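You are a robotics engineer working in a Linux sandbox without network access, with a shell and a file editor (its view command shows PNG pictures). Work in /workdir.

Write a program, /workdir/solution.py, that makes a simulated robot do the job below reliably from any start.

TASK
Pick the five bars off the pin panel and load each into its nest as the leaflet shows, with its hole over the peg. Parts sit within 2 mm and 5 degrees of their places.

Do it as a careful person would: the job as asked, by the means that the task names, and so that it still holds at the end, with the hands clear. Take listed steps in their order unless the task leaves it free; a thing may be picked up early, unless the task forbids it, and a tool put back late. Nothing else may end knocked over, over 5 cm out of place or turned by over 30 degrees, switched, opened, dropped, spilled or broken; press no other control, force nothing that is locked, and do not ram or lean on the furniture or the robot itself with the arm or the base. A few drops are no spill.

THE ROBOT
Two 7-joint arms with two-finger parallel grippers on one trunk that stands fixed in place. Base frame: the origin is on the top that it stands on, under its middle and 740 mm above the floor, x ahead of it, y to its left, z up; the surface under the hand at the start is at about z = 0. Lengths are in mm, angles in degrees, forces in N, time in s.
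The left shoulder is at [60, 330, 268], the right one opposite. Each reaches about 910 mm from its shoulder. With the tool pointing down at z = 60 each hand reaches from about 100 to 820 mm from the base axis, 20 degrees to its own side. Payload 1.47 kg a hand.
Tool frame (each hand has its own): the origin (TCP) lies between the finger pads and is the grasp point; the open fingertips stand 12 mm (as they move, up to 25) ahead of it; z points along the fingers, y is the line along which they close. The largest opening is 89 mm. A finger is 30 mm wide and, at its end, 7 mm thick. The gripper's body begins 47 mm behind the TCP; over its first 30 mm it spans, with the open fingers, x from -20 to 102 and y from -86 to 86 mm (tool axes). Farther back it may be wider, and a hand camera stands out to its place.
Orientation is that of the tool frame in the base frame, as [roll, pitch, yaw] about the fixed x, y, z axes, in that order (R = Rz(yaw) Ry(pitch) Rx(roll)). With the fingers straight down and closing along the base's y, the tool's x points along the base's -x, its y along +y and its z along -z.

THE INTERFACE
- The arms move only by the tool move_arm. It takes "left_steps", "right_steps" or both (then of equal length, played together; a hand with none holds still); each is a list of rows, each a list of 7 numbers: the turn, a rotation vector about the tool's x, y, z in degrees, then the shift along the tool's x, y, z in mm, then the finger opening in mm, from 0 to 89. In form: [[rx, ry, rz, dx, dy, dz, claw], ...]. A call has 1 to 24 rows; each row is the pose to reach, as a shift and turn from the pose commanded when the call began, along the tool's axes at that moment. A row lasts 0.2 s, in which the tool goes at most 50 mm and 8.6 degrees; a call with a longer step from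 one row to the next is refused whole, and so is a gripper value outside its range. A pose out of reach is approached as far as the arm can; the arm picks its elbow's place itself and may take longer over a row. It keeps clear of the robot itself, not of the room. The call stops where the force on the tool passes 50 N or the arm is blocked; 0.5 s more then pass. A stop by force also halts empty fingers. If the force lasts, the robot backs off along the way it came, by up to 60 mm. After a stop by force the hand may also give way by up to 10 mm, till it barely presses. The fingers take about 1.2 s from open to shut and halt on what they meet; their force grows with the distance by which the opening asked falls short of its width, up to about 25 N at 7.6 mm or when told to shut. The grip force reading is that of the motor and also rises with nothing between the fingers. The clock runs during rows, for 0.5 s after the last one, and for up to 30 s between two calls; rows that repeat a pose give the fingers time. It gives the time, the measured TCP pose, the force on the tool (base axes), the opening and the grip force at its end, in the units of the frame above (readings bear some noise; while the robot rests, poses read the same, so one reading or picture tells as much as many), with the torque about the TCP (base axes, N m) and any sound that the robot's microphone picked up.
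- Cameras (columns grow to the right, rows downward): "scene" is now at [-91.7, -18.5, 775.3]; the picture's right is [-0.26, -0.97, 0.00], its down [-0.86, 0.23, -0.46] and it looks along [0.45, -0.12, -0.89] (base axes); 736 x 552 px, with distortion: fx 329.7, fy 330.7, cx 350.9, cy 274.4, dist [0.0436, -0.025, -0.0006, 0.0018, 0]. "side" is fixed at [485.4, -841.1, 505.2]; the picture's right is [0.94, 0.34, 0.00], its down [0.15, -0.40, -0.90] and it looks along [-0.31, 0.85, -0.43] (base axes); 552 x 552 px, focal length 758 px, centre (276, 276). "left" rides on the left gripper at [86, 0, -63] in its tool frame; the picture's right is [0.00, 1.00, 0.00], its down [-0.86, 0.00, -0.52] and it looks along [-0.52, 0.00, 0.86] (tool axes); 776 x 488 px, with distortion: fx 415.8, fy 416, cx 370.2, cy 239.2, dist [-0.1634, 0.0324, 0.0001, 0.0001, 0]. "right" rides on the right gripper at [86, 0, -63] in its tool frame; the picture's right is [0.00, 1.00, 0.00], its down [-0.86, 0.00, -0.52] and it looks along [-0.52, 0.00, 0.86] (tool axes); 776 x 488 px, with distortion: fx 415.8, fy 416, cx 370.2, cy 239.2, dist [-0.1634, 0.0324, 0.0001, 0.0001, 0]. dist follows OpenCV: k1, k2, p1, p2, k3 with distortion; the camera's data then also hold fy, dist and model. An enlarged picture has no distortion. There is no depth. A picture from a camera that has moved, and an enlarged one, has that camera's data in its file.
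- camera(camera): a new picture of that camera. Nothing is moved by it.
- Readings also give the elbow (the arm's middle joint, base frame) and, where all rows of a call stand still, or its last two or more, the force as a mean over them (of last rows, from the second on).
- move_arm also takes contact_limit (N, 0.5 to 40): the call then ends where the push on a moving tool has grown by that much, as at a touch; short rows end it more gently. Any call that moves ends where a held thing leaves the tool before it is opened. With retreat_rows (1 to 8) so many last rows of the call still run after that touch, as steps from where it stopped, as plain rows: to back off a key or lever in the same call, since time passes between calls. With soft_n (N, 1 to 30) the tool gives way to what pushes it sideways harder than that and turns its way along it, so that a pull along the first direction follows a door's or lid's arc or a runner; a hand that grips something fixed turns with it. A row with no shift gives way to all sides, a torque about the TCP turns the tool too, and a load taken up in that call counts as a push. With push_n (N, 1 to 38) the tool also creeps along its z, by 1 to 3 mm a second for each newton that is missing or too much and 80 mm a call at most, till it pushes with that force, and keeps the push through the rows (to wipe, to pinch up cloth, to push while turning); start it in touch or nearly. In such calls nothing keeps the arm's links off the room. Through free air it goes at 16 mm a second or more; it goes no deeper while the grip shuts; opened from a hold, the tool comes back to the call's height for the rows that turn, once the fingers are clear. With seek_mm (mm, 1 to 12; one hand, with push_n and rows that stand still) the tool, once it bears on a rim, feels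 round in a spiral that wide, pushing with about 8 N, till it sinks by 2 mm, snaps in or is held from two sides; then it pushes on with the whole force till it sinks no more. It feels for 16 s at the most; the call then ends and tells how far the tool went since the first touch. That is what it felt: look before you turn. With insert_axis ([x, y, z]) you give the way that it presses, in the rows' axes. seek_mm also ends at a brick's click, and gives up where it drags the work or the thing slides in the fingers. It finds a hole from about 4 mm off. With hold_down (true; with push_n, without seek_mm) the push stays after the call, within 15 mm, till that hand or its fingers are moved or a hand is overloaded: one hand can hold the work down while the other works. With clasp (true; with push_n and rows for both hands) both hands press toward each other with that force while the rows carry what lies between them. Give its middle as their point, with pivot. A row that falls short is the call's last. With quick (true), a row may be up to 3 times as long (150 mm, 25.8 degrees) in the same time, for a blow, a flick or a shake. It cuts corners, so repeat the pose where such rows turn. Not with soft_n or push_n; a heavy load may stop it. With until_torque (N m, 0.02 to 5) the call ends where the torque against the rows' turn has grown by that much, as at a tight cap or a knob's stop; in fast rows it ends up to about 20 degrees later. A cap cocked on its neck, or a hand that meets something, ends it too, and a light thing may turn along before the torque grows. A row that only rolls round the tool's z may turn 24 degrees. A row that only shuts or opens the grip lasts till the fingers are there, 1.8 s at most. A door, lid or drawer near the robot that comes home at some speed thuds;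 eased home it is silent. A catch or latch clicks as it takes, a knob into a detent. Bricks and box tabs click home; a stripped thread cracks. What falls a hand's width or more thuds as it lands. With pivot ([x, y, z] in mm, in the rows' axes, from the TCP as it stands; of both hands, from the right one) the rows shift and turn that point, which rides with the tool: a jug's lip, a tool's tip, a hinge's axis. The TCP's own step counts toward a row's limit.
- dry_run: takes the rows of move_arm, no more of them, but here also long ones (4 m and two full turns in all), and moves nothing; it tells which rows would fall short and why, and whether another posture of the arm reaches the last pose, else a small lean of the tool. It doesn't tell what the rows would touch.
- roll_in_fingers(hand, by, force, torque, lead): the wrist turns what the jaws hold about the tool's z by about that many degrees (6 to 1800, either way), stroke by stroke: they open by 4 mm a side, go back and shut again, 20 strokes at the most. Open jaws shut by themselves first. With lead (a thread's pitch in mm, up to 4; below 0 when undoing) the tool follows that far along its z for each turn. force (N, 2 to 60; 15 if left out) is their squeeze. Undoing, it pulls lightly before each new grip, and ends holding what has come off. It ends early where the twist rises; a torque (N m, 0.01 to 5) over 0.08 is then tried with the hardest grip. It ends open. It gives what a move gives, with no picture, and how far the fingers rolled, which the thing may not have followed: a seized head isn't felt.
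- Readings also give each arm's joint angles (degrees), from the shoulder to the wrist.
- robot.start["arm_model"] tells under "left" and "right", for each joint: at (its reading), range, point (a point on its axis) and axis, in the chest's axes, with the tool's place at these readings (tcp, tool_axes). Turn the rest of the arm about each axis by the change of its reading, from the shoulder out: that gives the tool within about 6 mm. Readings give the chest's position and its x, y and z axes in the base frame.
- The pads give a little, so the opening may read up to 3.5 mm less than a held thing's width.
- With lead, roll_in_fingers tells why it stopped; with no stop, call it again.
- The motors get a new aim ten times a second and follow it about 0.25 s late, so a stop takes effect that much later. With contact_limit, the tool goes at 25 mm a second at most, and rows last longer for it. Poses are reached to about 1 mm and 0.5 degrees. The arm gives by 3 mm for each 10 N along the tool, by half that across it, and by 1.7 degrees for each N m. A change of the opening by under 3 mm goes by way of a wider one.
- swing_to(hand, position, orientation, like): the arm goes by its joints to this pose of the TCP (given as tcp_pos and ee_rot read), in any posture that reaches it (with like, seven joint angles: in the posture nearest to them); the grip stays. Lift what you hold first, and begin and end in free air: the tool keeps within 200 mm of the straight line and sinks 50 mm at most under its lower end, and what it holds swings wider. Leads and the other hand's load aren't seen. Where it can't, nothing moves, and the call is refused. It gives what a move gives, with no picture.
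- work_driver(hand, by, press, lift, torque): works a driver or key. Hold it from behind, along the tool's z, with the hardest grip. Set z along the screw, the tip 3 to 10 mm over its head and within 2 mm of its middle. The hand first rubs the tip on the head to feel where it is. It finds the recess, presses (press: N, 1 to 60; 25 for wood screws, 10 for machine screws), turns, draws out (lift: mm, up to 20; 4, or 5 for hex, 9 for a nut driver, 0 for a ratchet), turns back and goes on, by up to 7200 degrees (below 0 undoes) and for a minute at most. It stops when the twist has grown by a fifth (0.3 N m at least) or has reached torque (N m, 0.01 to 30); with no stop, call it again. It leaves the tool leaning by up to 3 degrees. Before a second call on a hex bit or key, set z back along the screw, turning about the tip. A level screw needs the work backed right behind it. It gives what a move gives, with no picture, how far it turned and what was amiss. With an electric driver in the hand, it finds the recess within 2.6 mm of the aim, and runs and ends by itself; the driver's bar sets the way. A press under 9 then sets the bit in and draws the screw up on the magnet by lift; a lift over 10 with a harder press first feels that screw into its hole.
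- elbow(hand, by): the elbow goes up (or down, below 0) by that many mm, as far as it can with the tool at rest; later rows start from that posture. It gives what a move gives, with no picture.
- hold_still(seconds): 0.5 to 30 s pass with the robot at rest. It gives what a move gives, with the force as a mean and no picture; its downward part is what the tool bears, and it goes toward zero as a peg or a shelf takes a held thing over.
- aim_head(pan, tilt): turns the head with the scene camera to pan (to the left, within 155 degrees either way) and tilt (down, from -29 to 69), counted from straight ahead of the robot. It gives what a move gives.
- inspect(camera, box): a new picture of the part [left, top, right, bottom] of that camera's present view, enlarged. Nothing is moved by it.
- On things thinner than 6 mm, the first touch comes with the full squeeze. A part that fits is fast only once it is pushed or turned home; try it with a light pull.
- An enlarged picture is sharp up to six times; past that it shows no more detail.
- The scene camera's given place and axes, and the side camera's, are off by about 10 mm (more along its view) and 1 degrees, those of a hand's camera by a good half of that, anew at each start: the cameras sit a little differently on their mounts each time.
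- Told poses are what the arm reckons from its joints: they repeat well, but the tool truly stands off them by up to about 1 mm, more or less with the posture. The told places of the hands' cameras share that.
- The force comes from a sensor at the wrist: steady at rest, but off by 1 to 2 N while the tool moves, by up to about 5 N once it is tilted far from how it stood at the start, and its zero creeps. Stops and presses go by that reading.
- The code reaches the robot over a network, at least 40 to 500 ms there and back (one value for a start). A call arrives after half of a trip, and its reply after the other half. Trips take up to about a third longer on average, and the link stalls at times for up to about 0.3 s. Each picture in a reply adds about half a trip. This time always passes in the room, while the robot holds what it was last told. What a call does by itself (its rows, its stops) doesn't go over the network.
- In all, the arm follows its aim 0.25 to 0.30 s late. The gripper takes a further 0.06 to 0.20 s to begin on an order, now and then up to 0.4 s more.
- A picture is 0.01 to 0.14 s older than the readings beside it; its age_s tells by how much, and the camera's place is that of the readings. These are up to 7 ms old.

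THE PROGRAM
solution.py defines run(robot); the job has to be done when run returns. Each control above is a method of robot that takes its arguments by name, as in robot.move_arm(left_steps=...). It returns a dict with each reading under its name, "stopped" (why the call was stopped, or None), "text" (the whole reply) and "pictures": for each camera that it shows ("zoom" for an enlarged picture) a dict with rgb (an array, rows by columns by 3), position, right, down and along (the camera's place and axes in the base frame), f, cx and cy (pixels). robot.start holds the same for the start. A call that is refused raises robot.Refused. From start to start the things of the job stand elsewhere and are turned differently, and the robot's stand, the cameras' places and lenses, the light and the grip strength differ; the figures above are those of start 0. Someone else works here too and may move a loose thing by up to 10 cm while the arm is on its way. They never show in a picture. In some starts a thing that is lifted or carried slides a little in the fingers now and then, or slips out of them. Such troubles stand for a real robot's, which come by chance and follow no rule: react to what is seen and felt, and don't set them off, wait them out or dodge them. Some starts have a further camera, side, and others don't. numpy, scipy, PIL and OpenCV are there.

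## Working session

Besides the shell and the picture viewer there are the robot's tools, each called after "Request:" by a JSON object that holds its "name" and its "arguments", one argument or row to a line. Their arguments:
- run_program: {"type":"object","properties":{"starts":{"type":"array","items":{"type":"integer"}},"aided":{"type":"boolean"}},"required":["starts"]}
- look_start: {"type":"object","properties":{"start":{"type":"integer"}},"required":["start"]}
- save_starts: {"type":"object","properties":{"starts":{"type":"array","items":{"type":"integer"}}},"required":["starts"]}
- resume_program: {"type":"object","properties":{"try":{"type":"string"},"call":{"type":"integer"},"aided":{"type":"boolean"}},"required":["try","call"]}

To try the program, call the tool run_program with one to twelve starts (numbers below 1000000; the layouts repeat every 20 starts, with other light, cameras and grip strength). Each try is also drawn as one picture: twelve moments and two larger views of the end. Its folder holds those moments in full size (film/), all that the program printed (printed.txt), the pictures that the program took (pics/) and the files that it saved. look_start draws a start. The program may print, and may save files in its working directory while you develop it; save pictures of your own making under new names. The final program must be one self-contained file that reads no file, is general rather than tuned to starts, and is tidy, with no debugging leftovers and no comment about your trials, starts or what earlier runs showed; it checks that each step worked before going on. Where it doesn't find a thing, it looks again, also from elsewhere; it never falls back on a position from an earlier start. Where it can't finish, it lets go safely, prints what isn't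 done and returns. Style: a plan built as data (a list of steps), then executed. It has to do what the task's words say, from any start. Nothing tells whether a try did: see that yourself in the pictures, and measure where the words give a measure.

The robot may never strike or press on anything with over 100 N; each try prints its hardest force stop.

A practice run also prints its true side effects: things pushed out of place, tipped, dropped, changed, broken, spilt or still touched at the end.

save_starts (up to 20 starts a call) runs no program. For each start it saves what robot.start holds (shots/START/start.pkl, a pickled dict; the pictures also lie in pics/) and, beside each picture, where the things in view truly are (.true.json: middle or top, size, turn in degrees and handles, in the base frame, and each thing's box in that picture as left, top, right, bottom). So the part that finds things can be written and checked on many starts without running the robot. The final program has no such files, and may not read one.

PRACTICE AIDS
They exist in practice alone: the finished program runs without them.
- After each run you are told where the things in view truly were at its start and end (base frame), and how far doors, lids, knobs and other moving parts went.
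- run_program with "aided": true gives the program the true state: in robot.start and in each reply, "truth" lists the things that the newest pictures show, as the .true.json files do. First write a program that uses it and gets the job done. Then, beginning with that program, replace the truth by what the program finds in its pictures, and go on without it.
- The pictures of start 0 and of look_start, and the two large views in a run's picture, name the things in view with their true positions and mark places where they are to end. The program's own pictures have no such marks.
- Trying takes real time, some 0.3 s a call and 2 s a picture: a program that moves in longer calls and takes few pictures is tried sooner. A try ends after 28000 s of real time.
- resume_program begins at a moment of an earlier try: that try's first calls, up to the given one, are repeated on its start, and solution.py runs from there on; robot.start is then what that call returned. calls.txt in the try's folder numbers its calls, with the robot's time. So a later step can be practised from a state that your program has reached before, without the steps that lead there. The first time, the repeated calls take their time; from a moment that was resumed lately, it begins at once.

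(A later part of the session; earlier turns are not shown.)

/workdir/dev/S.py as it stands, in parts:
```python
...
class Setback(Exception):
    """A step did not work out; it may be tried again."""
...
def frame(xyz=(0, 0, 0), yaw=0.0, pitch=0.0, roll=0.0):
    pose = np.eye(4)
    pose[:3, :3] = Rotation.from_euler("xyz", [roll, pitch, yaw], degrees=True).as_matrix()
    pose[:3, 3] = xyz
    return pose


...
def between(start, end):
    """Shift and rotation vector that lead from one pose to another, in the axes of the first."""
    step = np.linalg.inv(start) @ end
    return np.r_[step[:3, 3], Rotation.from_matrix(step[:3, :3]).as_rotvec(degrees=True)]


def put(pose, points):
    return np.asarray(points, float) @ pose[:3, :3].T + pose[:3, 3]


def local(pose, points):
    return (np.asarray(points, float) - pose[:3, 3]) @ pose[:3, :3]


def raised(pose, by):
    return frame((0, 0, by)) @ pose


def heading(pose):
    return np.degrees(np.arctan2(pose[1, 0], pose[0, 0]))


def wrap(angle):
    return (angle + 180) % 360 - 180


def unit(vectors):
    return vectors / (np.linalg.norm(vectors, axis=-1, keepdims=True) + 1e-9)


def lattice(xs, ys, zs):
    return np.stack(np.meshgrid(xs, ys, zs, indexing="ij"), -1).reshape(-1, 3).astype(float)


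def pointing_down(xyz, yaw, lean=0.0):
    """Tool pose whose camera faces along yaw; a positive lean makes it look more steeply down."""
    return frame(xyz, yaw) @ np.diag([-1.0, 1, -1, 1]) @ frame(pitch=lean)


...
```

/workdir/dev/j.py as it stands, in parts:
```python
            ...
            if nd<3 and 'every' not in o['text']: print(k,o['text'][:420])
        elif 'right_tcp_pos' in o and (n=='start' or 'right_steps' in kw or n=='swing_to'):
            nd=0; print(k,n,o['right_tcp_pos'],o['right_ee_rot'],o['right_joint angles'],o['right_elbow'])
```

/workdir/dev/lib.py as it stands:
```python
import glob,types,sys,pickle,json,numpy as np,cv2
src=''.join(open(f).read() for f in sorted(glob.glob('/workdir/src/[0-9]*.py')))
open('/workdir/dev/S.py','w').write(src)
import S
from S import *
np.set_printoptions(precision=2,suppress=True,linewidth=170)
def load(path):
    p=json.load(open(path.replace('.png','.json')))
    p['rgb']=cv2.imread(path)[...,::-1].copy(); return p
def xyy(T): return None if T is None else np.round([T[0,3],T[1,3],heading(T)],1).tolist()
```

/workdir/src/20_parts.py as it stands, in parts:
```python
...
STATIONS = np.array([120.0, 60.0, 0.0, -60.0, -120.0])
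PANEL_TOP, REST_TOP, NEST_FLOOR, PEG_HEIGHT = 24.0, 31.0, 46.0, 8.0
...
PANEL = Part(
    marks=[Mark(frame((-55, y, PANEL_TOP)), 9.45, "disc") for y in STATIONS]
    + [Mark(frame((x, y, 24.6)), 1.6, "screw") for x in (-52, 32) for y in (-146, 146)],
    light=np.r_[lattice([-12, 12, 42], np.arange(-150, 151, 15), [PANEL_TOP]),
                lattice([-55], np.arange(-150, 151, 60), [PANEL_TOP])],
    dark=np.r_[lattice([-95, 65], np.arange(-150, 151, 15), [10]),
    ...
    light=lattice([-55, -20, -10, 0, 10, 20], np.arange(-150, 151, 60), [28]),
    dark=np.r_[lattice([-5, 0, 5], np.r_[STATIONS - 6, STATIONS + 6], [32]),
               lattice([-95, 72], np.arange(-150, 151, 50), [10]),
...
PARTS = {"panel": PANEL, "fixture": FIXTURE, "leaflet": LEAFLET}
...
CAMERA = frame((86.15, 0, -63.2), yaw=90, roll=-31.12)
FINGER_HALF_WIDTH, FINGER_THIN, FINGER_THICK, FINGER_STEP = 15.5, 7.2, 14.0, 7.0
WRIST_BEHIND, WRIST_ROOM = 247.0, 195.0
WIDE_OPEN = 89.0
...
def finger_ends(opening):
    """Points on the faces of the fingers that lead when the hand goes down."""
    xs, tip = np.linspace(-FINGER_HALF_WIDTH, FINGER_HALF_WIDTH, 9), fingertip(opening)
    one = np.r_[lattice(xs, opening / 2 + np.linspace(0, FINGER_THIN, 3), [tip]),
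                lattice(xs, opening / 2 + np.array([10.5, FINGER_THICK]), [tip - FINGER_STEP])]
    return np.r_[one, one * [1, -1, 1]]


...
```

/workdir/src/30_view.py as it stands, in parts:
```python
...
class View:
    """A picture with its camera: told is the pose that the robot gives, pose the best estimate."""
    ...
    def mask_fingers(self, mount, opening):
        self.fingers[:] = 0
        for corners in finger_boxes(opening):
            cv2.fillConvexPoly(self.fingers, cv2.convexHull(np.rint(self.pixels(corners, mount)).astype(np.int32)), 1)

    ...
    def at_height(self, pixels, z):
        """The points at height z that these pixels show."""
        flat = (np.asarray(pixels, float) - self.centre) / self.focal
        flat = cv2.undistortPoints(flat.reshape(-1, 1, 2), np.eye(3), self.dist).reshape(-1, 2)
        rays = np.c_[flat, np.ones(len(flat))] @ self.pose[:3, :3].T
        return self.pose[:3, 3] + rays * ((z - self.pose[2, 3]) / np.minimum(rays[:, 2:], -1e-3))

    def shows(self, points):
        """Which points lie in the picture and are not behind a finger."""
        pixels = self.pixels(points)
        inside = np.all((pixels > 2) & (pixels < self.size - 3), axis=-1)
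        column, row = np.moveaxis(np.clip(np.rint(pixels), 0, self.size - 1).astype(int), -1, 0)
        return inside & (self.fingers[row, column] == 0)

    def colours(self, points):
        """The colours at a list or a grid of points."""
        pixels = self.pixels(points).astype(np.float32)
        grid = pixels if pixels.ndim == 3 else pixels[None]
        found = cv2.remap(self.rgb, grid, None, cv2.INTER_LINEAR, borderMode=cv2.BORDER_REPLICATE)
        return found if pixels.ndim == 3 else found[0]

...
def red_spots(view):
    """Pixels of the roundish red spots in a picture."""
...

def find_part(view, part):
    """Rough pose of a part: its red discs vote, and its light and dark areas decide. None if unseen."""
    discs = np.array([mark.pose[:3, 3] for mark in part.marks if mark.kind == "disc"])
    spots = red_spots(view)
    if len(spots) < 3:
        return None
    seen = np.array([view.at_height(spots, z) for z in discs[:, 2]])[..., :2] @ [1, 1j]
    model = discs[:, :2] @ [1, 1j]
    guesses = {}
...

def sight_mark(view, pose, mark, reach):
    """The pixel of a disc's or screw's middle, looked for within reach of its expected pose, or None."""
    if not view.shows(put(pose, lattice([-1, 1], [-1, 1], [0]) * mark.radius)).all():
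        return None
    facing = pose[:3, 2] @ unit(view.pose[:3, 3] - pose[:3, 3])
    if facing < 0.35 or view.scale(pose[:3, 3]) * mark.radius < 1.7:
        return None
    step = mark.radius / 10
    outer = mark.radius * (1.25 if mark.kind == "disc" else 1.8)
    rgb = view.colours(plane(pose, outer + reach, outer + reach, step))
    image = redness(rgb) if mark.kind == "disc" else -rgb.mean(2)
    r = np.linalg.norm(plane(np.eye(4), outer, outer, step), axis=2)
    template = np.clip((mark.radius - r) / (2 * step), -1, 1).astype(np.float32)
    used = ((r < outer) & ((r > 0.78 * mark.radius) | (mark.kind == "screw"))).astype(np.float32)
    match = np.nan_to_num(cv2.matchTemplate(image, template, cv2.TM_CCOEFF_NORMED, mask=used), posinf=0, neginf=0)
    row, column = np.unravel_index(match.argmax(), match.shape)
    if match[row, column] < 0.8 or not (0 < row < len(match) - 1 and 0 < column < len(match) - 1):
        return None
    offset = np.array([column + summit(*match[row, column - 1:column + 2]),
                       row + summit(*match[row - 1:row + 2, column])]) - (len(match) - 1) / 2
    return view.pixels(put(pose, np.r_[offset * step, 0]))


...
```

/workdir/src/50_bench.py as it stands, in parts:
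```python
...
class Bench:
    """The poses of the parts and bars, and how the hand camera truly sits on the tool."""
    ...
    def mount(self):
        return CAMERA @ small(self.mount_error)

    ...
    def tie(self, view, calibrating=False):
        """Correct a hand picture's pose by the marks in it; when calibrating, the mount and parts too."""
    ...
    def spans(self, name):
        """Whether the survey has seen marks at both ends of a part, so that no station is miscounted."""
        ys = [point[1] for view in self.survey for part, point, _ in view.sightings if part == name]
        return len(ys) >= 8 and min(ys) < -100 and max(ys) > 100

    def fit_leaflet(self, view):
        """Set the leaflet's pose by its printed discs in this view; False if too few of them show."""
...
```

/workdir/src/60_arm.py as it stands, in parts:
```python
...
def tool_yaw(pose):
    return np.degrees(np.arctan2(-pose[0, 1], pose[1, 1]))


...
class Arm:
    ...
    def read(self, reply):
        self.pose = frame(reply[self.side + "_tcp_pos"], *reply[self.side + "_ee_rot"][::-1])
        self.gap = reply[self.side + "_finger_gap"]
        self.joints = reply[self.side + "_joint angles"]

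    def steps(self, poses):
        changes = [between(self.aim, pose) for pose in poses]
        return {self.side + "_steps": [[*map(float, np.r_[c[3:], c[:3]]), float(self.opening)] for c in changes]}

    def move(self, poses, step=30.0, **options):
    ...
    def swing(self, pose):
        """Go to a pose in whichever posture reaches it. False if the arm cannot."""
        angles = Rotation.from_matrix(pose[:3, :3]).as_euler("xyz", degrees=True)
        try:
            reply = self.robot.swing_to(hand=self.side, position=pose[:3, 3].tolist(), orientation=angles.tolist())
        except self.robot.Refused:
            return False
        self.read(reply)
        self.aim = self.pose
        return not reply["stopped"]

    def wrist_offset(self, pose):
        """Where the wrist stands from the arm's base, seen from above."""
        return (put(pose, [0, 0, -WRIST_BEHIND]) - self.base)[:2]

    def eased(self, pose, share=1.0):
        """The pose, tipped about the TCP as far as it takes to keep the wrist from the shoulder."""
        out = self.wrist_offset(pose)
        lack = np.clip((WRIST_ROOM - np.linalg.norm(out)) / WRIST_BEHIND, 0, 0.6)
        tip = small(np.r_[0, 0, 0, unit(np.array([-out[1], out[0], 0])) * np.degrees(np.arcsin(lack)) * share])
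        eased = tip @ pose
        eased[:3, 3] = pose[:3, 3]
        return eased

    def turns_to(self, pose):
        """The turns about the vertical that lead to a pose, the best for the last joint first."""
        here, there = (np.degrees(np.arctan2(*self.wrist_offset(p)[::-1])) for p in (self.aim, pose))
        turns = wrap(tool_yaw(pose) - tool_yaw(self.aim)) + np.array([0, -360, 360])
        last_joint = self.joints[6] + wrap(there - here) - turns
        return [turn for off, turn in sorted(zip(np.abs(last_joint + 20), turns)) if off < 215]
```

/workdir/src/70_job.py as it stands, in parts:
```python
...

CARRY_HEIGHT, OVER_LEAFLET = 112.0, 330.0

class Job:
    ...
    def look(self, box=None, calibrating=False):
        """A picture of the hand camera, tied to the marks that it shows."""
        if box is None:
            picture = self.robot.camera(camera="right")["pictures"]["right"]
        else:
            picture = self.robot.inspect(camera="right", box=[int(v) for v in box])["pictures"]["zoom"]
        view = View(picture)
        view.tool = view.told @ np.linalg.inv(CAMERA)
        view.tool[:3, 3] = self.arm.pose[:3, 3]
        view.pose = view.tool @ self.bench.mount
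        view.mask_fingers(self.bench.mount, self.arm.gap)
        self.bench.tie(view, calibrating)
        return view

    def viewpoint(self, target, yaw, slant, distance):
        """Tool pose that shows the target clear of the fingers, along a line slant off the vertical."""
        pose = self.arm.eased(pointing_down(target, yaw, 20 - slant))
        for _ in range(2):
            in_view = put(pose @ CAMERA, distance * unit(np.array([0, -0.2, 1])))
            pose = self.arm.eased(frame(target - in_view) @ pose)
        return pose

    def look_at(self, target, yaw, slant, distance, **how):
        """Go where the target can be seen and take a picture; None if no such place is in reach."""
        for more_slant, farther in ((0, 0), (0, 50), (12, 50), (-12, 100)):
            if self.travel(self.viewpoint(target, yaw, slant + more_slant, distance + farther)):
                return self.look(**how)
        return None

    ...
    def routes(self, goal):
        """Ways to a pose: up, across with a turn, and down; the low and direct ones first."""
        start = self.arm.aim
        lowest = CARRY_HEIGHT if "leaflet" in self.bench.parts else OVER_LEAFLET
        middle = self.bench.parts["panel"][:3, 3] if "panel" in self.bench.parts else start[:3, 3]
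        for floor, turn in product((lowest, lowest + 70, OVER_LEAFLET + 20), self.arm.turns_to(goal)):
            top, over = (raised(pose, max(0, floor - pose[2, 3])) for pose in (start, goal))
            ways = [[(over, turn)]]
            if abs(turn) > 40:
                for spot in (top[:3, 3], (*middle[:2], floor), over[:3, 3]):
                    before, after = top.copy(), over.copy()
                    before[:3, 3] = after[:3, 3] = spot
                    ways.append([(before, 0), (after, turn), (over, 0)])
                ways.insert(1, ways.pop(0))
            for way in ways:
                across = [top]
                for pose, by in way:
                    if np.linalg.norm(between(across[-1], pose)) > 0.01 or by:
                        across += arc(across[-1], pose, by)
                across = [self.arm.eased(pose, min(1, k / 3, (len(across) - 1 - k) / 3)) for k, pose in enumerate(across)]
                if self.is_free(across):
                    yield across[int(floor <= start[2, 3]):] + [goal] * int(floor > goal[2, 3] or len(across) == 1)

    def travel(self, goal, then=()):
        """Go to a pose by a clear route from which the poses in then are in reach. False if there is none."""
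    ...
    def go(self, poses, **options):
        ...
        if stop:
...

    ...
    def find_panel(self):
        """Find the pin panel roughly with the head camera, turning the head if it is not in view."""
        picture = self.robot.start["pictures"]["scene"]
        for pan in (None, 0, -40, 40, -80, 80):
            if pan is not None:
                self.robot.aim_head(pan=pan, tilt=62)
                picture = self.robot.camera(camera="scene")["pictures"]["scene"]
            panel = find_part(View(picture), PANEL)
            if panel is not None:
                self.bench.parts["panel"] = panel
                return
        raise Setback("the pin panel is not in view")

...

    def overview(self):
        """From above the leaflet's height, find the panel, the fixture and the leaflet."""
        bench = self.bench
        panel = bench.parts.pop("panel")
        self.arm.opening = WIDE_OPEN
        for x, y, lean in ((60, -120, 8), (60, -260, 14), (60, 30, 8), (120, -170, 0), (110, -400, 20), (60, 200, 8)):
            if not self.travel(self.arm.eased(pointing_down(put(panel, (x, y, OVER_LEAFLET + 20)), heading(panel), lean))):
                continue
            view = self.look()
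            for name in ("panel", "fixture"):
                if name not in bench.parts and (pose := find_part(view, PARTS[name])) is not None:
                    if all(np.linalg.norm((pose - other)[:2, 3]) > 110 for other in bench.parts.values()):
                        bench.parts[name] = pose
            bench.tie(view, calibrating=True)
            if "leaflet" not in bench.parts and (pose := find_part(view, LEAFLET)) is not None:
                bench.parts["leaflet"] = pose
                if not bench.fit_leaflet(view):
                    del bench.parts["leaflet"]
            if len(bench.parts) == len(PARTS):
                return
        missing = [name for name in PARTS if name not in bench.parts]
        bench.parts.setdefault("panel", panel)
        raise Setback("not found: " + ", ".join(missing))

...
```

View /workdir/dev/a.png

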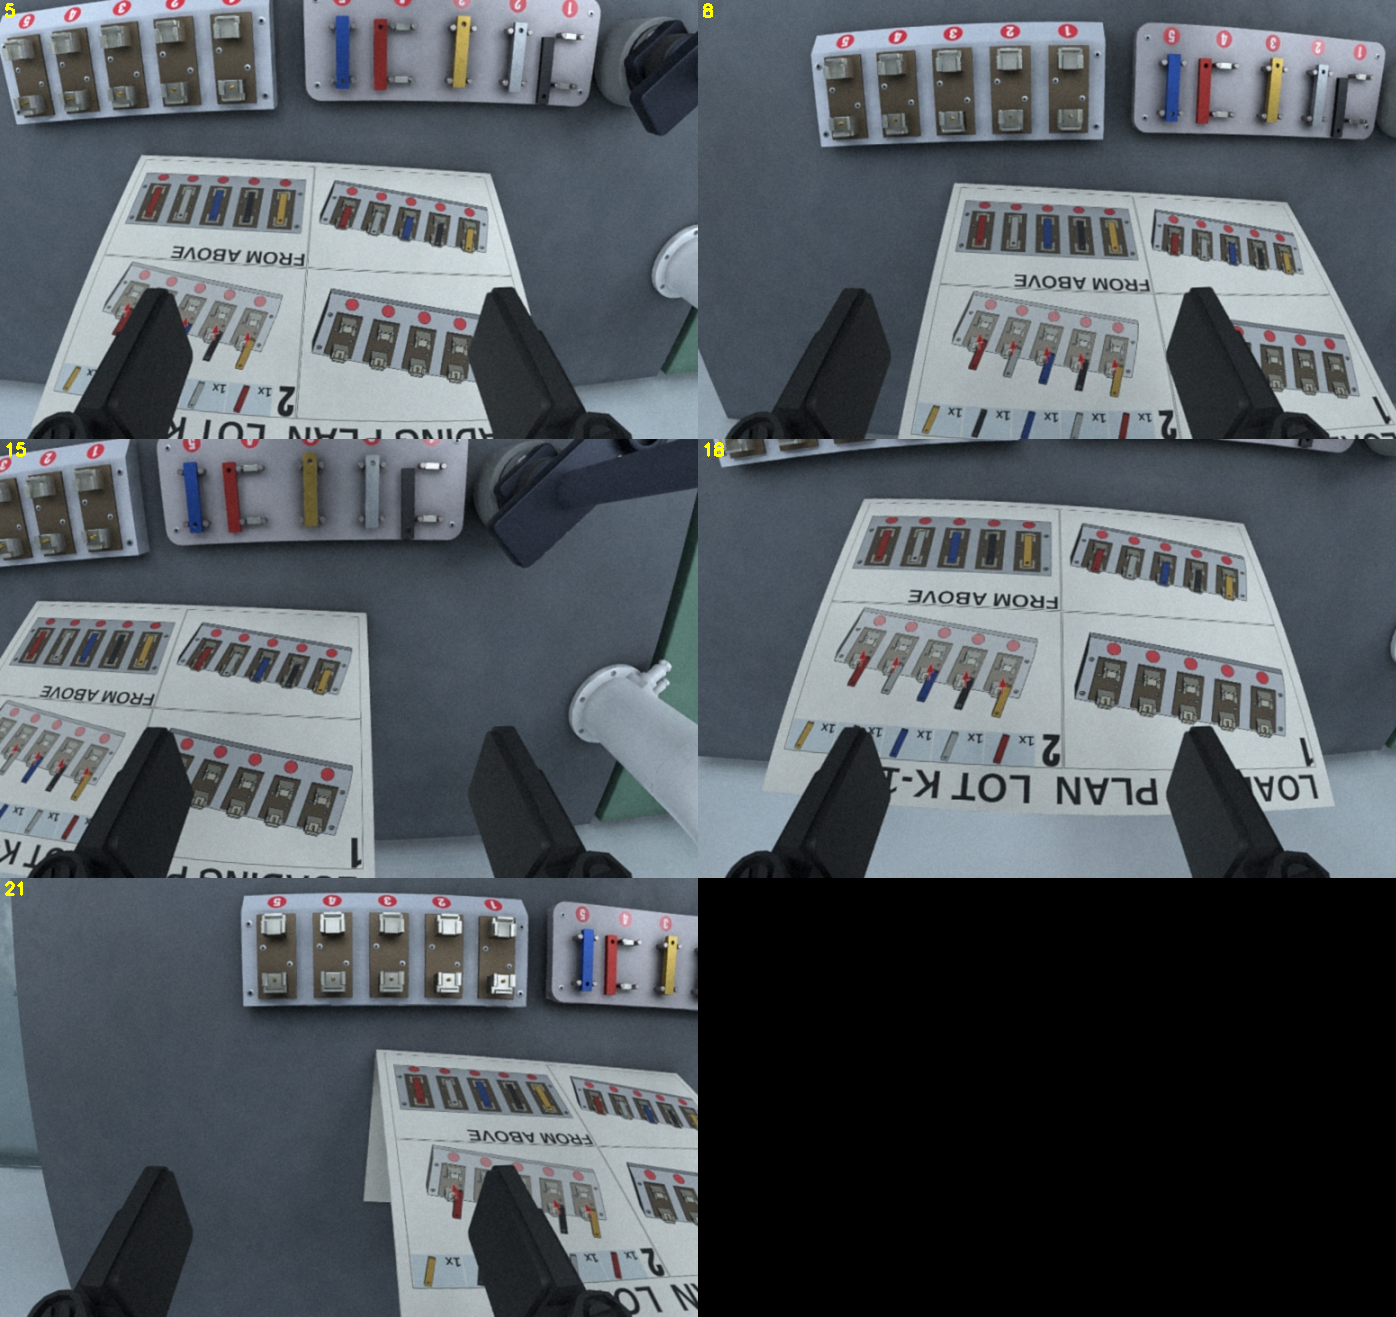

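View /workdir/dev/b.png

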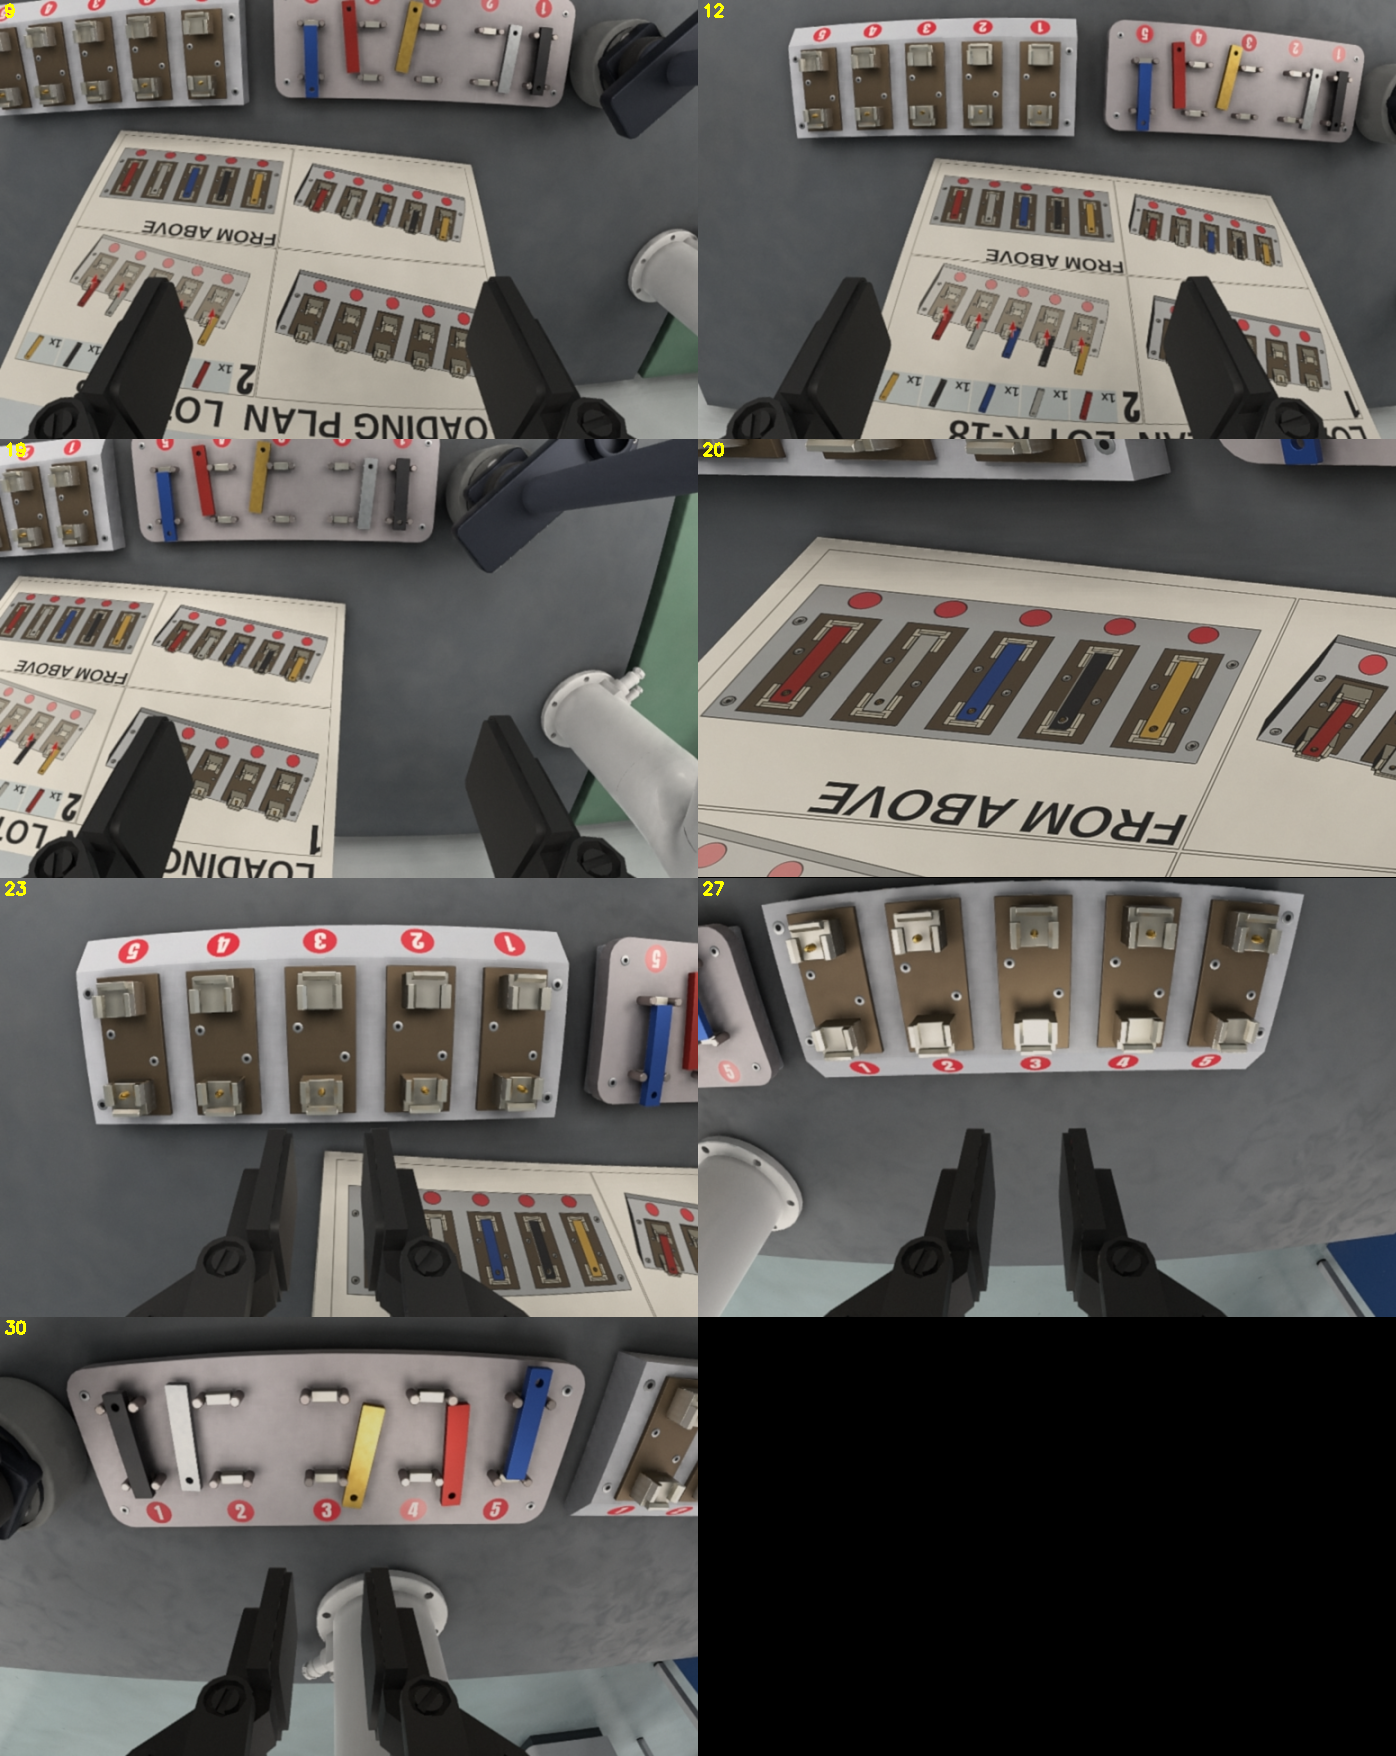

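```bash
cd /workdir && python - <<'E'
import re
s=open('src/30_view.py').read()
a=s.index('def find_part('); b=s.index('def sight_mark')
s=s[:a]+'''def guess_part(view, spots, part):
    """Scored rough poses of a part: its red discs vote, and its light and dark areas judge."""
    discs = np.array([mark.pose[:3, 3] for mark in part.marks if mark.kind == "disc"])
    seen = np.array([view.at_height(spots, z) for z in discs[:, 2]])[..., :2] @ [1, 1j]
    model = discs[:, :2] @ [1, 1j]
    pairings = {}
    for yaw in np.arange(-180, 180, 2.5):
        origins = seen - model[:, None] * np.exp(1j * np.radians(yaw))
        misses = np.abs(origins.reshape(-1, 1, 1) - origins)
        hits = misses.min(2) < 8
        for k in np.flatnonzero(hits.sum(1) >= max(3, 0.45 * len(discs))):
            rows = np.flatnonzero(hits[k])
            pairings[tuple(rows), tuple(misses[k].argmin(1)[rows])] = None
    samples = np.r_[part.light, part.dark]
    expected = np.arange(len(samples)) < len(part.light)
    for rows, columns in pairings:
        a, b = model[list(rows)], seen[rows, columns]
        turn = np.angle(np.sum((b - b.mean()) * np.conj(a - a.mean())))
        origin = b.mean() - a.mean() * np.exp(1j * turn)
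        pose = frame((origin.real, origin.imag, 0), np.degrees(turn))
        points = put(pose, samples)
        shown = view.shows(points)
        if min(np.sum(shown & expected), np.sum(shown & ~expected)) < 12:
            continue
        likeness = np.corrcoef(np.log(view.colours(points[shown]).mean(1) + 10), expected[shown])[0, 1]
        if likeness > 0.55:
            yield likeness + 0.3 * len(rows) / len(discs) - 0.03 * np.abs(a * np.exp(1j * turn) + origin - b).mean(), pose


def find_parts(view):
    """Rough poses of the parts in a picture. Where two claim one place, the better likeness has it."""
    spots = red_spots(view)
    if len(spots) < 3:
        return {}
    guesses = [(score, name, pose) for name, part in PARTS.items() for score, pose in guess_part(view, spots, part)]
    found = {}
    for _, name, pose in sorted(guesses, key=lambda guess: -guess[0]):
        if name not in found and not any(overlap(pose, other) for other in found.values()):
            found[name] = pose
    return found


def overlap(part, other):
    return np.all(np.abs(local(part, other[:3, 3])[:2]) < (70, 300))


'''+s[b:]
open('src/30_view.py','w').write(s)

s=open('src/60_arm.py').read()
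s=s.replace('''        changes = [between(self.aim, pose) for pose in poses]
        return {self.side + "_steps": [[*map(float, np.r_[c[3:], c[:3]]), float(self.opening)] for c in changes]}
''','''        rows, before = [], np.zeros(3)
        for pose in poses:
            shift, turn = np.split(between(self.aim, pose), 2)
            before = min(turn, turn - 360 * unit(turn), key=lambda way: np.linalg.norm(way - before))
            rows.append(np.r_[before, shift, self.opening].tolist())
        return {self.side + "_steps": rows}
''')
s=s.replace('''        """Go to a pose in whichever posture reaches it. False if the arm cannot."""
        angles = Rotation.from_matrix(pose[:3, :3]).as_euler("xyz", degrees=True)
        try:
            reply = self.robot.swing_to(hand=self.side, position=pose[:3, 3].tolist(), orientation=angles.tolist())
''','''        """Go to a pose by the joints, into the posture with the elbow up. False if the arm cannot."""
        angles = Rotation.from_matrix(pose[:3, :3]).as_euler("xyz", degrees=True)
        upright = [float(self.bearing(pose)), -20, 0, 120, 0, 80, float(self.twist(pose))]
        try:
            reply = self.robot.swing_to(hand=self.side, position=pose[:3, 3].tolist(),
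                                        orientation=angles.tolist(), like=upright)
''')
s=s.replace('''    def eased(self''','''    def bearing(self, pose):
        return np.degrees(np.arctan2(*self.wrist_offset(pose)[::-1]))

    def twist(self, pose):
        """The last joint's angle at a pose, with the elbow up."""
        return wrap(self.bearing(pose) - tool_yaw(pose) + 180)

    def untwisted(self, pose):
        """The pose, turned about the vertical as far as it takes to keep the last joint from its end."""
        excess = self.twist(pose) - np.clip(self.twist(pose), -EASY_TWIST, EASY_TWIST)
        return frame(pose[:3, 3], excess) @ frame(-pose[:3, 3]) @ pose

    def eased(self''')
a=s.index('    def turns_to')
s=s[:a]+'''    def turn_to(self, pose):
        """The turn about the vertical that leads to a pose without passing the last joint's end."""
        turn = wrap(tool_yaw(pose) - tool_yaw(self.aim))
        last_joint = self.joints[6] + wrap(self.bearing(pose) - self.bearing(self.aim)) - turn
        return turn + 360 * np.round((last_joint - self.twist(pose)) / 360)


'''
open('src/60_arm.py','w').write(s)

s=open('src/20_parts.py').read()
s=s.replace("WRIST_BEHIND, WRIST_ROOM = 247.0, 195.0","WRIST_BEHIND, WRIST_ROOM, EASY_TWIST = 247.0, 195.0, 148.0")
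s=s.replace("lattice(xs, opening / 2 + np.array([10.5, FINGER_THICK])","lattice(xs * 0.7, opening / 2 + np.array([10.5, FINGER_THICK])")
open('src/20_parts.py','w').write(s)

s=open('src/70_job.py').read()
s=s.replace('''        for floor, turn in product((lowest, lowest + 70, OVER_LEAFLET + 20), self.arm.turns_to(goal)):
''','''        turn = self.arm.turn_to(goal)
        for floor in (lowest, lowest + 70, OVER_LEAFLET + 20):
''')
s=s.replace('''            panel = find_part(View(picture), PANEL)
''','''            panel = find_parts(View(picture)).get("panel")
''')
a=s.index('    def overview')
s=s[:a]+'''    def unwind(self, pose):
        """Swing to a pose high over the bench, which leaves the arm in its plain elbow-up posture."""
        self.go([raised(self.arm.aim, max(0, SWING_HEIGHT - self.arm.aim[2, 3]))])
        return self.arm.swing(raised(pose, max(0, SWING_HEIGHT - pose[2, 3])))

    def overview(self):
        """From above the leaflet's height, find the panel, the fixture and the leaflet."""
        bench, arm = self.bench, self.arm
        panel = bench.parts.pop("panel")
        arm.opening = WIDE_OPEN
        for x, y, lean in ((60, -150, 15), (60, -280, 15), (60, 0, 12), (120, -170, 5), (110, -400, 20), (60, 200, 12)):
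            pose = arm.eased(arm.untwisted(pointing_down(put(panel, (x, y, SWING_HEIGHT)), heading(panel), lean)))
            if not (self.travel(pose) if bench.survey else self.unwind(pose)):
                continue
            view = self.look()
            for name, pose in find_parts(view).items():
                if not any(overlap(pose, other) for other in bench.parts.values()):
                    bench.parts.setdefault(name, pose)
            bench.tie(view, calibrating=True)
            if len(bench.parts) == len(PARTS) and bench.fit_leaflet(view):
                return
        missing = [name for name in PARTS if name not in bench.parts]
        bench.parts.setdefault("panel", panel)
        raise Setback("not found: " + ", ".join(missing))

    def calibrate(self):
        """See panel and fixture from both sides, which fixes their poses and the camera's mount."""
        bench = self.bench
        self.arm.opening = 22
        for name, side, y, slant in (("panel", 0, 0, 2), ("fixture", 0, 0, 4), ("fixture", 180, 0, 26),
                                     ("panel", 180, -55, 24), ("panel", 180, 55, 14)):
            part = bench.parts[name]
            place = put(part, (-10, y, 30)), heading(part) + side, slant, 225
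            if abs(self.arm.twist(self.viewpoint(*place))) < EASY_TWIST:
                self.look_at(*place, calibrating=True)
        if not (bench.spans("panel") and bench.spans("fixture")):
            raise Setback("the marks on the panel and the fixture could not be confirmed")
        for view in bench.survey[::-1]:
            bench.fit_leaflet(view)

'''
s=s.replace("CARRY_HEIGHT, OVER_LEAFLET = 112.0, 330.0","CARRY_HEIGHT, OVER_LEAFLET, SWING_HEIGHT = 112.0, 330.0, 360.0")
open('src/70_job.py','w').write(s)
E
cat > dev/tail_rec.py <<'E'


import pickle as _pk
_JOBS = []
_init = Job.__init__
def _new(self, robot): _JOBS.append(self); _init(self, robot)
Job.__init__ = _new
class _Rec:
    def __init__(s, r): s._r = r; s.start = r.start; s.Refused = r.Refused; s.log = [('start', {}, s._pack(r.start))]; s.nd = 0
    def _pack(s, o):
        o = dict(o)
        o['pictures'] = {k: {**p, 'rgb': cv2.imencode('.png', p['rgb'])[1]} for k, p in o.get('pictures', {}).items()}
        if _JOBS and hasattr(_JOBS[0], 'bench'):
            b = _JOBS[0].bench; o['bench'] = dict(parts=dict(b.parts), bars=dict(b.bars), mount=b.mount_error.copy(), held=getattr(_JOBS[0], 'held', None), in_hand=getattr(_JOBS[0], 'in_hand', None))
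        return o
    def __getattr__(s, n):
        def f(**kw):
            try: o = getattr(s._r, n)(**kw)
            except s.Refused as e:
                s.log.append((n, kw, str(e))); print('   [refused]', n, str(e)[:150]); raise
            s.log.append((n, kw, s._pack(o)))
            if n == 'dry_run' and 'every row' not in o['text']:
                s.nd += 1
                if s.nd < 3: print('   [dry %d]' % (len(s.log) - 1), o['text'][o['text'].find('('):][:110].replace('(1 is at the shoulder)',''))
            elif n != 'dry_run': s.nd = 0
            if o.get('stopped') and 'as much as was asked' not in o['stopped']: print('   [stop %d]' % (len(s.log) - 1), o['stopped'][:200])
            return o
        return f
_run = run
def run(robot):
    global _R
    _R = r = _Rec(robot)
    np.set_printoptions(precision=2, suppress=True, linewidth=170)
    try: _run(r)
    finally:
        r.log.append(('end', {}, r._pack({})))
        _pk.dump(r.log, open('log.pkl', 'wb'))
E
cat > dev/rep.py <<'E'
from lib import *
def unpack(p): return {**p,'rgb':cv2.imdecode(p['rgb'],1)}
def get_log(run): return pickle.load(open(f'/workdir/runs/{run}/log.pkl','rb'))
def views(run,only=None,tie=True):
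    log=get_log(run); b=Bench(); end=log[-1][2].get('bench')
    if end: b.parts=dict(end['parts']); b.mount_error=end['mount']
    out={}; last=None
    for k,(n,kw,o) in enumerate(log):
        if isinstance(o,str): continue
        if 'right_tcp_pos' in o and n!='dry_run': last=o
        if n in('camera','inspect') and kw['camera']=='right' and (only is None or k in only):
            v=View(unpack(list(o['pictures'].values())[0]))
            v.tool=v.told@np.linalg.inv(CAMERA); v.tool[:3,3]=last['right_tcp_pos']
            v.pose=v.tool@b.mount; v.mask_fingers(b.mount,last['right_finger_gap']); v.kind=n; v.rec=o; v.gap=last['right_finger_gap']
            if tie and end: b.tie(v)
            out[k]=v
    return b,out,log
def truth(start):
    t={}
    for cam in('scene','right','left','side'):
        try: th=json.load(open(f'/workdir/shots/{start%20}/pics/000_{cam}.true.json'))['things']
        except FileNotFoundError: continue
        for x in th: t[x['name'].replace('drilled ','').replace(' bar','')]=x
    return t
E
cat > dev/t7.py <<'E'
from rep import *
import glob,os
for r in sorted(glob.glob('/workdir/runs/008_*')):
    r=os.path.basename(r); b,vs,log=views(r,tie=False)
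    print(r,'scene',{n:xyy(p) for n,p in find_parts(View(unpack(log[0][2]['pictures']['scene']))).items()})
    for k,v in vs.items():
        if v.kind=='camera' and v.pose[2,3]>380: print('   ',k,{n:xyy(p) for n,p in find_parts(v).items()})
E
cd dev && python t7.py
```

```text
008_start1 scene {'leaflet': [386.0, -172.6, 41.6], 'fixture': [443.8, -400.4, 43.2], 'panel': [186.6, -147.4, 44.6]}
    5 {'leaflet': [353.7, -180.3, 42.0], 'fixture': [414.6, -400.9, 44.4]}
    8 {'fixture': [412.8, -401.8, 45.3], 'leaflet': [352.7, -179.4, 42.0], 'panel': [162.2, -158.4, 45.3]}
    15 {'leaflet': [354.6, -180.0, 42.3], 'fixture': [412.5, -398.7, 45.5]}
    18 {'leaflet': [354.6, -180.2, 42.0]}
    21 {'fixture': [412.8, -402.6, 45.4], 'leaflet': [351.5, -179.5, 41.6], 'panel': [162.5, -159.5, 45.1]}
008_start11 scene {'leaflet': [382.3, -134.9, -14.2], 'fixture': [214.9, -217.7, -0.5], 'panel': [217.4, 132.9, -0.1]}
    5 {'fixture': [211.2, -266.1, 0.4], 'leaflet': [370.7, -121.6, -12.9], 'panel': [206.2, 80.3, 0.3]}
008_start12 scene {'fixture': [194.0, -7.0, -0.7], 'leaflet': [388.3, -257.9, 11.9]}
    17 {'leaflet': [419.2, -276.5, 11.7], 'fixture': [207.9, -373.3, -0.5], 'panel': [207.9, -21.2, -0.5]}
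008_start13 scene {'leaflet': [361.3, -84.0, 32.0], 'fixture': [451.2, -361.0, 44.9], 'panel': [205.1, -117.1, 44.6]}
    5 {'fixture': [453.1, -355.2, 45.4], 'leaflet': [357.9, -75.4, 32.5], 'panel': [203.6, -113.1, 45.3]}
008_start14 scene {'leaflet': [421.6, -343.5, 17.7], 'panel': [203.4, -28.7, 0.2]}
    17 {'fixture': [208.3, -382.5, -0.1], 'leaflet': [427.5, -350.3, 17.4], 'panel': [92.6, -381.4, 179.9]}
008_start2 scene {'leaflet': [388.1, -197.6, 62.4], 'fixture': [411.2, -402.0, 44.2], 'panel': [156.1, -157.7, 45.8]}
    9 {'fixture': [416.8, -396.5, 45.6], 'leaflet': [395.8, -194.8, 62.7], 'panel': [166.6, -155.8, 45.5]}
008_start3 scene {'leaflet': [338.0, -155.9, 40.7], 'panel': [160.4, -130.1, 45.9]}
    9 {'leaflet': [330.0, -190.3, 40.2], 'fixture': [407.6, -402.8, 44.0]}
    12 {'fixture': [408.0, -407.1, 45.0], 'leaflet': [331.0, -192.1, 39.9], 'panel': [159.9, -163.3, 45.0]}
    19 {'leaflet': [330.1, -189.7, 40.4], 'fixture': [167.3, -154.0, 44.8]}
008_start4 scene {'leaflet': [399.2, -115.3, -12.1], 'panel': [209.4, 84.0, -0.5], 'fixture': [208.2, -265.6, -0.7]}
    5 {'fixture': [208.2, -273.8, -0.1], 'leaflet': [394.8, -123.9, -11.6], 'panel': [205.1, 74.3, -0.1]}
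008_start5 scene {'leaflet': [344.5, -199.8, 55.8], 'fixture': [407.2, -400.4, 45.2], 'panel': [153.5, -156.0, 45.5]}
    9 {'fixture': [416.9, -408.8, 45.1], 'leaflet': [355.2, -207.1, 55.2], 'panel': [163.9, -161.4, 45.2]}
008_start6 scene {'leaflet': [390.4, -317.9, 16.3], 'panel': [189.3, -21.7, 0.0]}
    17 {'leaflet': [411.9, -323.2, 15.2], 'fixture': [208.3, -375.1, -0.4], 'panel': [207.8, -21.6, -0.5]}
008_start8 scene {'leaflet': [391.7, -135.8, 45.7], 'panel': [187.0, -158.7, 44.7]}
    5 {'fixture': [416.5, -402.1, 45.1], 'leaflet': [364.6, -129.5, 45.7], 'panel': [163.0, -154.9, 45.9]}
008_start9 scene {'leaflet': [371.7, -164.3, -2.3], 'fixture': [203.3, 79.7, 0.3]}
    5 {'fixture': [202.3, -267.1, 0.1], 'leaflet': [375.7, -164.4, -2.3], 'panel': [198.3, 79.7, 0.2]}
```

```bash
cd /workdir && python - <<'E'
s=open('src/20_parts.py').read()
s=s.replace("lattice([-5, 0, 5], np.r_[STATIONS - 6, STATIONS + 6], [32])","lattice([-6, 0, 6], np.add.outer(STATIONS, [-15, -11, 11, 15]).ravel(), [32])")
s=s.replace("""light=np.r_[lattice([-12, 12, 42], np.arange(-150, 151, 15), [PANEL_TOP]),""","""light=np.r_[lattice([-12, 12, 42], np.add.outer(STATIONS, [-15, 15, 30]).ravel(), [PANEL_TOP]),""")
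open('src/20_parts.py','w').write(s)
E
cat > dev/t7.py <<'E'
from rep import *
import glob,os
LAY={**{s:((205,75,0),(208,-275,0)) for s in(0,4,9,11,15,19)},**{s:((205,-25,0),(208,-375,0)) for s in(6,10,12,14,17)},**{s:((163,-156,45),(412,-401,45)) for s in(1,2,3,5,7,8,16,18)},13:((198,-120,45),(447,-365,45))}
def show(tag,v,s):
    sp=red_spots(v); out=[]
    for n,t in zip(('panel','fixture'),LAY[s%20]):
        g=list(guess_part(v,sp,PARTS[n])); T=frame((*t[:2],0),t[2])
        ok=lambda p: abs(local(T,p[:3,3])[1])<(45 if tag=='scene' else 25) and abs(local(T,p[:3,3])[0])<45 and abs(wrap(heading(p)-t[2]))<10
        good=max([sc for sc,p in g if ok(p)],default=0); bad=max([(round(sc,2),xyy(p)) for sc,p in g if not ok(p)],default=None)
        out.append(f'{n} {good:.2f} bad {bad}')
    print(s,tag,' | '.join(out))
for s in range(20): show('scene',View(load(f'/workdir/shots/{s}/pics/000_scene.png')),s)
for r in sorted(glob.glob('/workdir/runs/00[89]_*')):
    r=os.path.basename(r); b,vs,log=views(r,tie=False); s=int(r.split('start')[1])
    for k,v in vs.items():
        if v.kind=='camera' and v.pose[2,3]>380: show(k,v,s)
E
cd dev && python t7.py
```

```text
0 scene panel 1.19 bad (np.float64(0.87), [213.9, 155.7, -0.7]) | fixture 1.05 bad (np.float64(1.03), [212.4, -191.8, -0.8])
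1 scene panel 0.91 bad None | fixture 0.97 bad (np.float64(0.89), [484.9, -444.1, 43.2])
2 scene panel 0.92 bad None | fixture 1.08 bad (np.float64(0.95), [452.6, -444.6, 44.4])
3 scene panel 0.92 bad None | fixture 0.00 bad None
4 scene panel 1.07 bad (np.float64(0.82), [209.9, 144.3, -0.3]) | fixture 1.07 bad (np.float64(1.03), [208.9, -205.6, -0.7])
5 scene panel 0.99 bad (np.float64(0.65), [361.8, -112.3, 50.7]) | fixture 0.99 bad (np.float64(0.91), [449.7, -442.7, 45.2])
6 scene panel 1.13 bad (np.float64(0.9), [189.3, -81.4, 0.2]) | fixture 0.00 bad None
7 scene panel 0.86 bad None | fixture 0.00 bad None
8 scene panel 0.89 bad None | fixture 0.00 bad None
9 scene panel 1.20 bad (np.float64(0.97), [195.6, 139.1, 0.5]) | fixture 1.03 bad (np.float64(1.03), [203.3, 79.7, 0.3])
10 scene panel 1.12 bad (np.float64(0.93), [196.5, -95.8, -0.2]) | fixture 0.70 bad (np.float64(0.81), [200.0, -320.7, 1.5])
11 scene panel 0.98 bad (np.float64(0.81), [215.9, 11.6, -1.0]) | fixture 1.08 bad (np.float64(1.08), [214.9, -217.7, -0.5])
12 scene panel 1.15 bad (np.float64(0.86), [187.4, 52.7, -0.4]) | fixture 0.00 bad (np.float64(0.85), [194.0, -7.0, -0.7])
13 scene panel 0.98 bad (np.float64(0.84), [247.0, -159.6, 44.8]) | fixture 1.04 bad (np.float64(1.02), [408.9, -318.4, 44.9])
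14 scene panel 1.07 bad (np.float64(0.86), [203.6, -88.7, -0.1]) | fixture 0.00 bad None
15 scene panel 1.14 bad (np.float64(0.93), [187.3, 1.0, -1.0]) | fixture 1.06 bad (np.float64(1.06), [185.7, -227.9, -1.0])
16 scene panel 0.99 bad None | fixture 0.00 bad None
17 scene panel 1.18 bad (np.float64(0.95), [191.9, 33.0, 0.6]) | fixture 0.00 bad (np.float64(0.87), [199.6, -27.8, 0.3])
18 scene panel 0.91 bad None | fixture 0.00 bad None
19 scene panel 1.08 bad (np.float64(0.85), [203.7, 3.4, 0.3]) | fixture 1.09 bad (np.float64(1.06), [210.2, -225.5, 0.5])
1 5 panel 0.00 bad (np.float64(0.82), [370.8, -443.7, -137.5]) | fixture 1.16 bad (np.float64(1.14), [456.6, -443.7, 44.4])
1 8 panel 0.99 bad (np.float64(0.88), [374.2, -442.6, -134.5]) | fixture 1.17 bad (np.float64(1.04), [455.4, -443.9, 45.4])
1 15 panel 0.00 bad (np.float64(0.87), [406.4, -400.6, 45.5]) | fixture 1.02 bad (np.float64(0.96), [369.7, -356.7, 45.5])
1 18 panel 0.00 bad None | fixture 0.00 bad None
1 21 panel 1.04 bad (np.float64(1.04), [409.7, -406.5, 45.4]) | fixture 1.11 bad (np.float64(0.96), [455.5, -444.7, 45.3])
11 5 panel 1.06 bad (np.float64(0.96), [206.5, 20.6, 0.4]) | fixture 1.18 bad (np.float64(1.13), [211.6, -325.8, 0.4])
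12 17 panel 1.07 bad (np.float64(0.88), [208.4, 39.3, -0.5]) | fixture 0.99 bad (np.float64(0.81), [213.9, -18.9, -0.5])
13 5 panel 1.13 bad (np.float64(0.93), [246.1, -155.1, 45.4]) | fixture 1.18 bad (np.float64(1.13), [495.6, -397.2, 45.4])
14 17 panel 0.96 bad (np.float64(0.88), [92.6, -381.4, 179.9]) | fixture 1.12 bad (np.float64(1.0), [208.2, -442.4, -0.2])
2 9 panel 0.95 bad (np.float64(0.78), [393.0, -428.0, -134.1]) | fixture 1.19 bad (np.float64(1.13), [459.5, -438.2, 45.6])
3 9 panel 0.00 bad (np.float64(0.77), [401.5, -404.6, 44.0]) | fixture 1.06 bad (np.float64(1.04), [449.3, -445.9, 44.0])
3 12 panel 0.98 bad (np.float64(0.92), [403.4, -410.2, 45.0]) | fixture 1.16 bad (np.float64(1.02), [450.3, -449.4, 45.0])
3 19 panel 0.00 bad None | fixture 0.00 bad None
4 5 panel 1.03 bad (np.float64(0.83), [204.8, -46.2, -0.3]) | fixture 1.17 bad (np.float64(1.1), [208.2, -333.4, -0.1])
5 9 panel 1.15 bad (np.float64(0.93), [206.7, -203.9, 45.2]) | fixture 1.23 bad (np.float64(1.16), [459.7, -451.4, 45.2])
6 17 panel 0.93 bad None | fixture 1.16 bad (np.float64(1.05), [208.7, -314.9, -0.4])
8 5 panel 1.01 bad (np.float64(0.84), [411.0, -404.6, 45.1]) | fixture 1.22 bad (np.float64(1.17), [459.2, -444.6, 45.3])
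9 5 panel 1.25 bad (np.float64(1.02), [198.5, 19.8, 0.3]) | fixture 1.12 bad (np.float64(1.08), [202.4, -326.6, 0.2])
```

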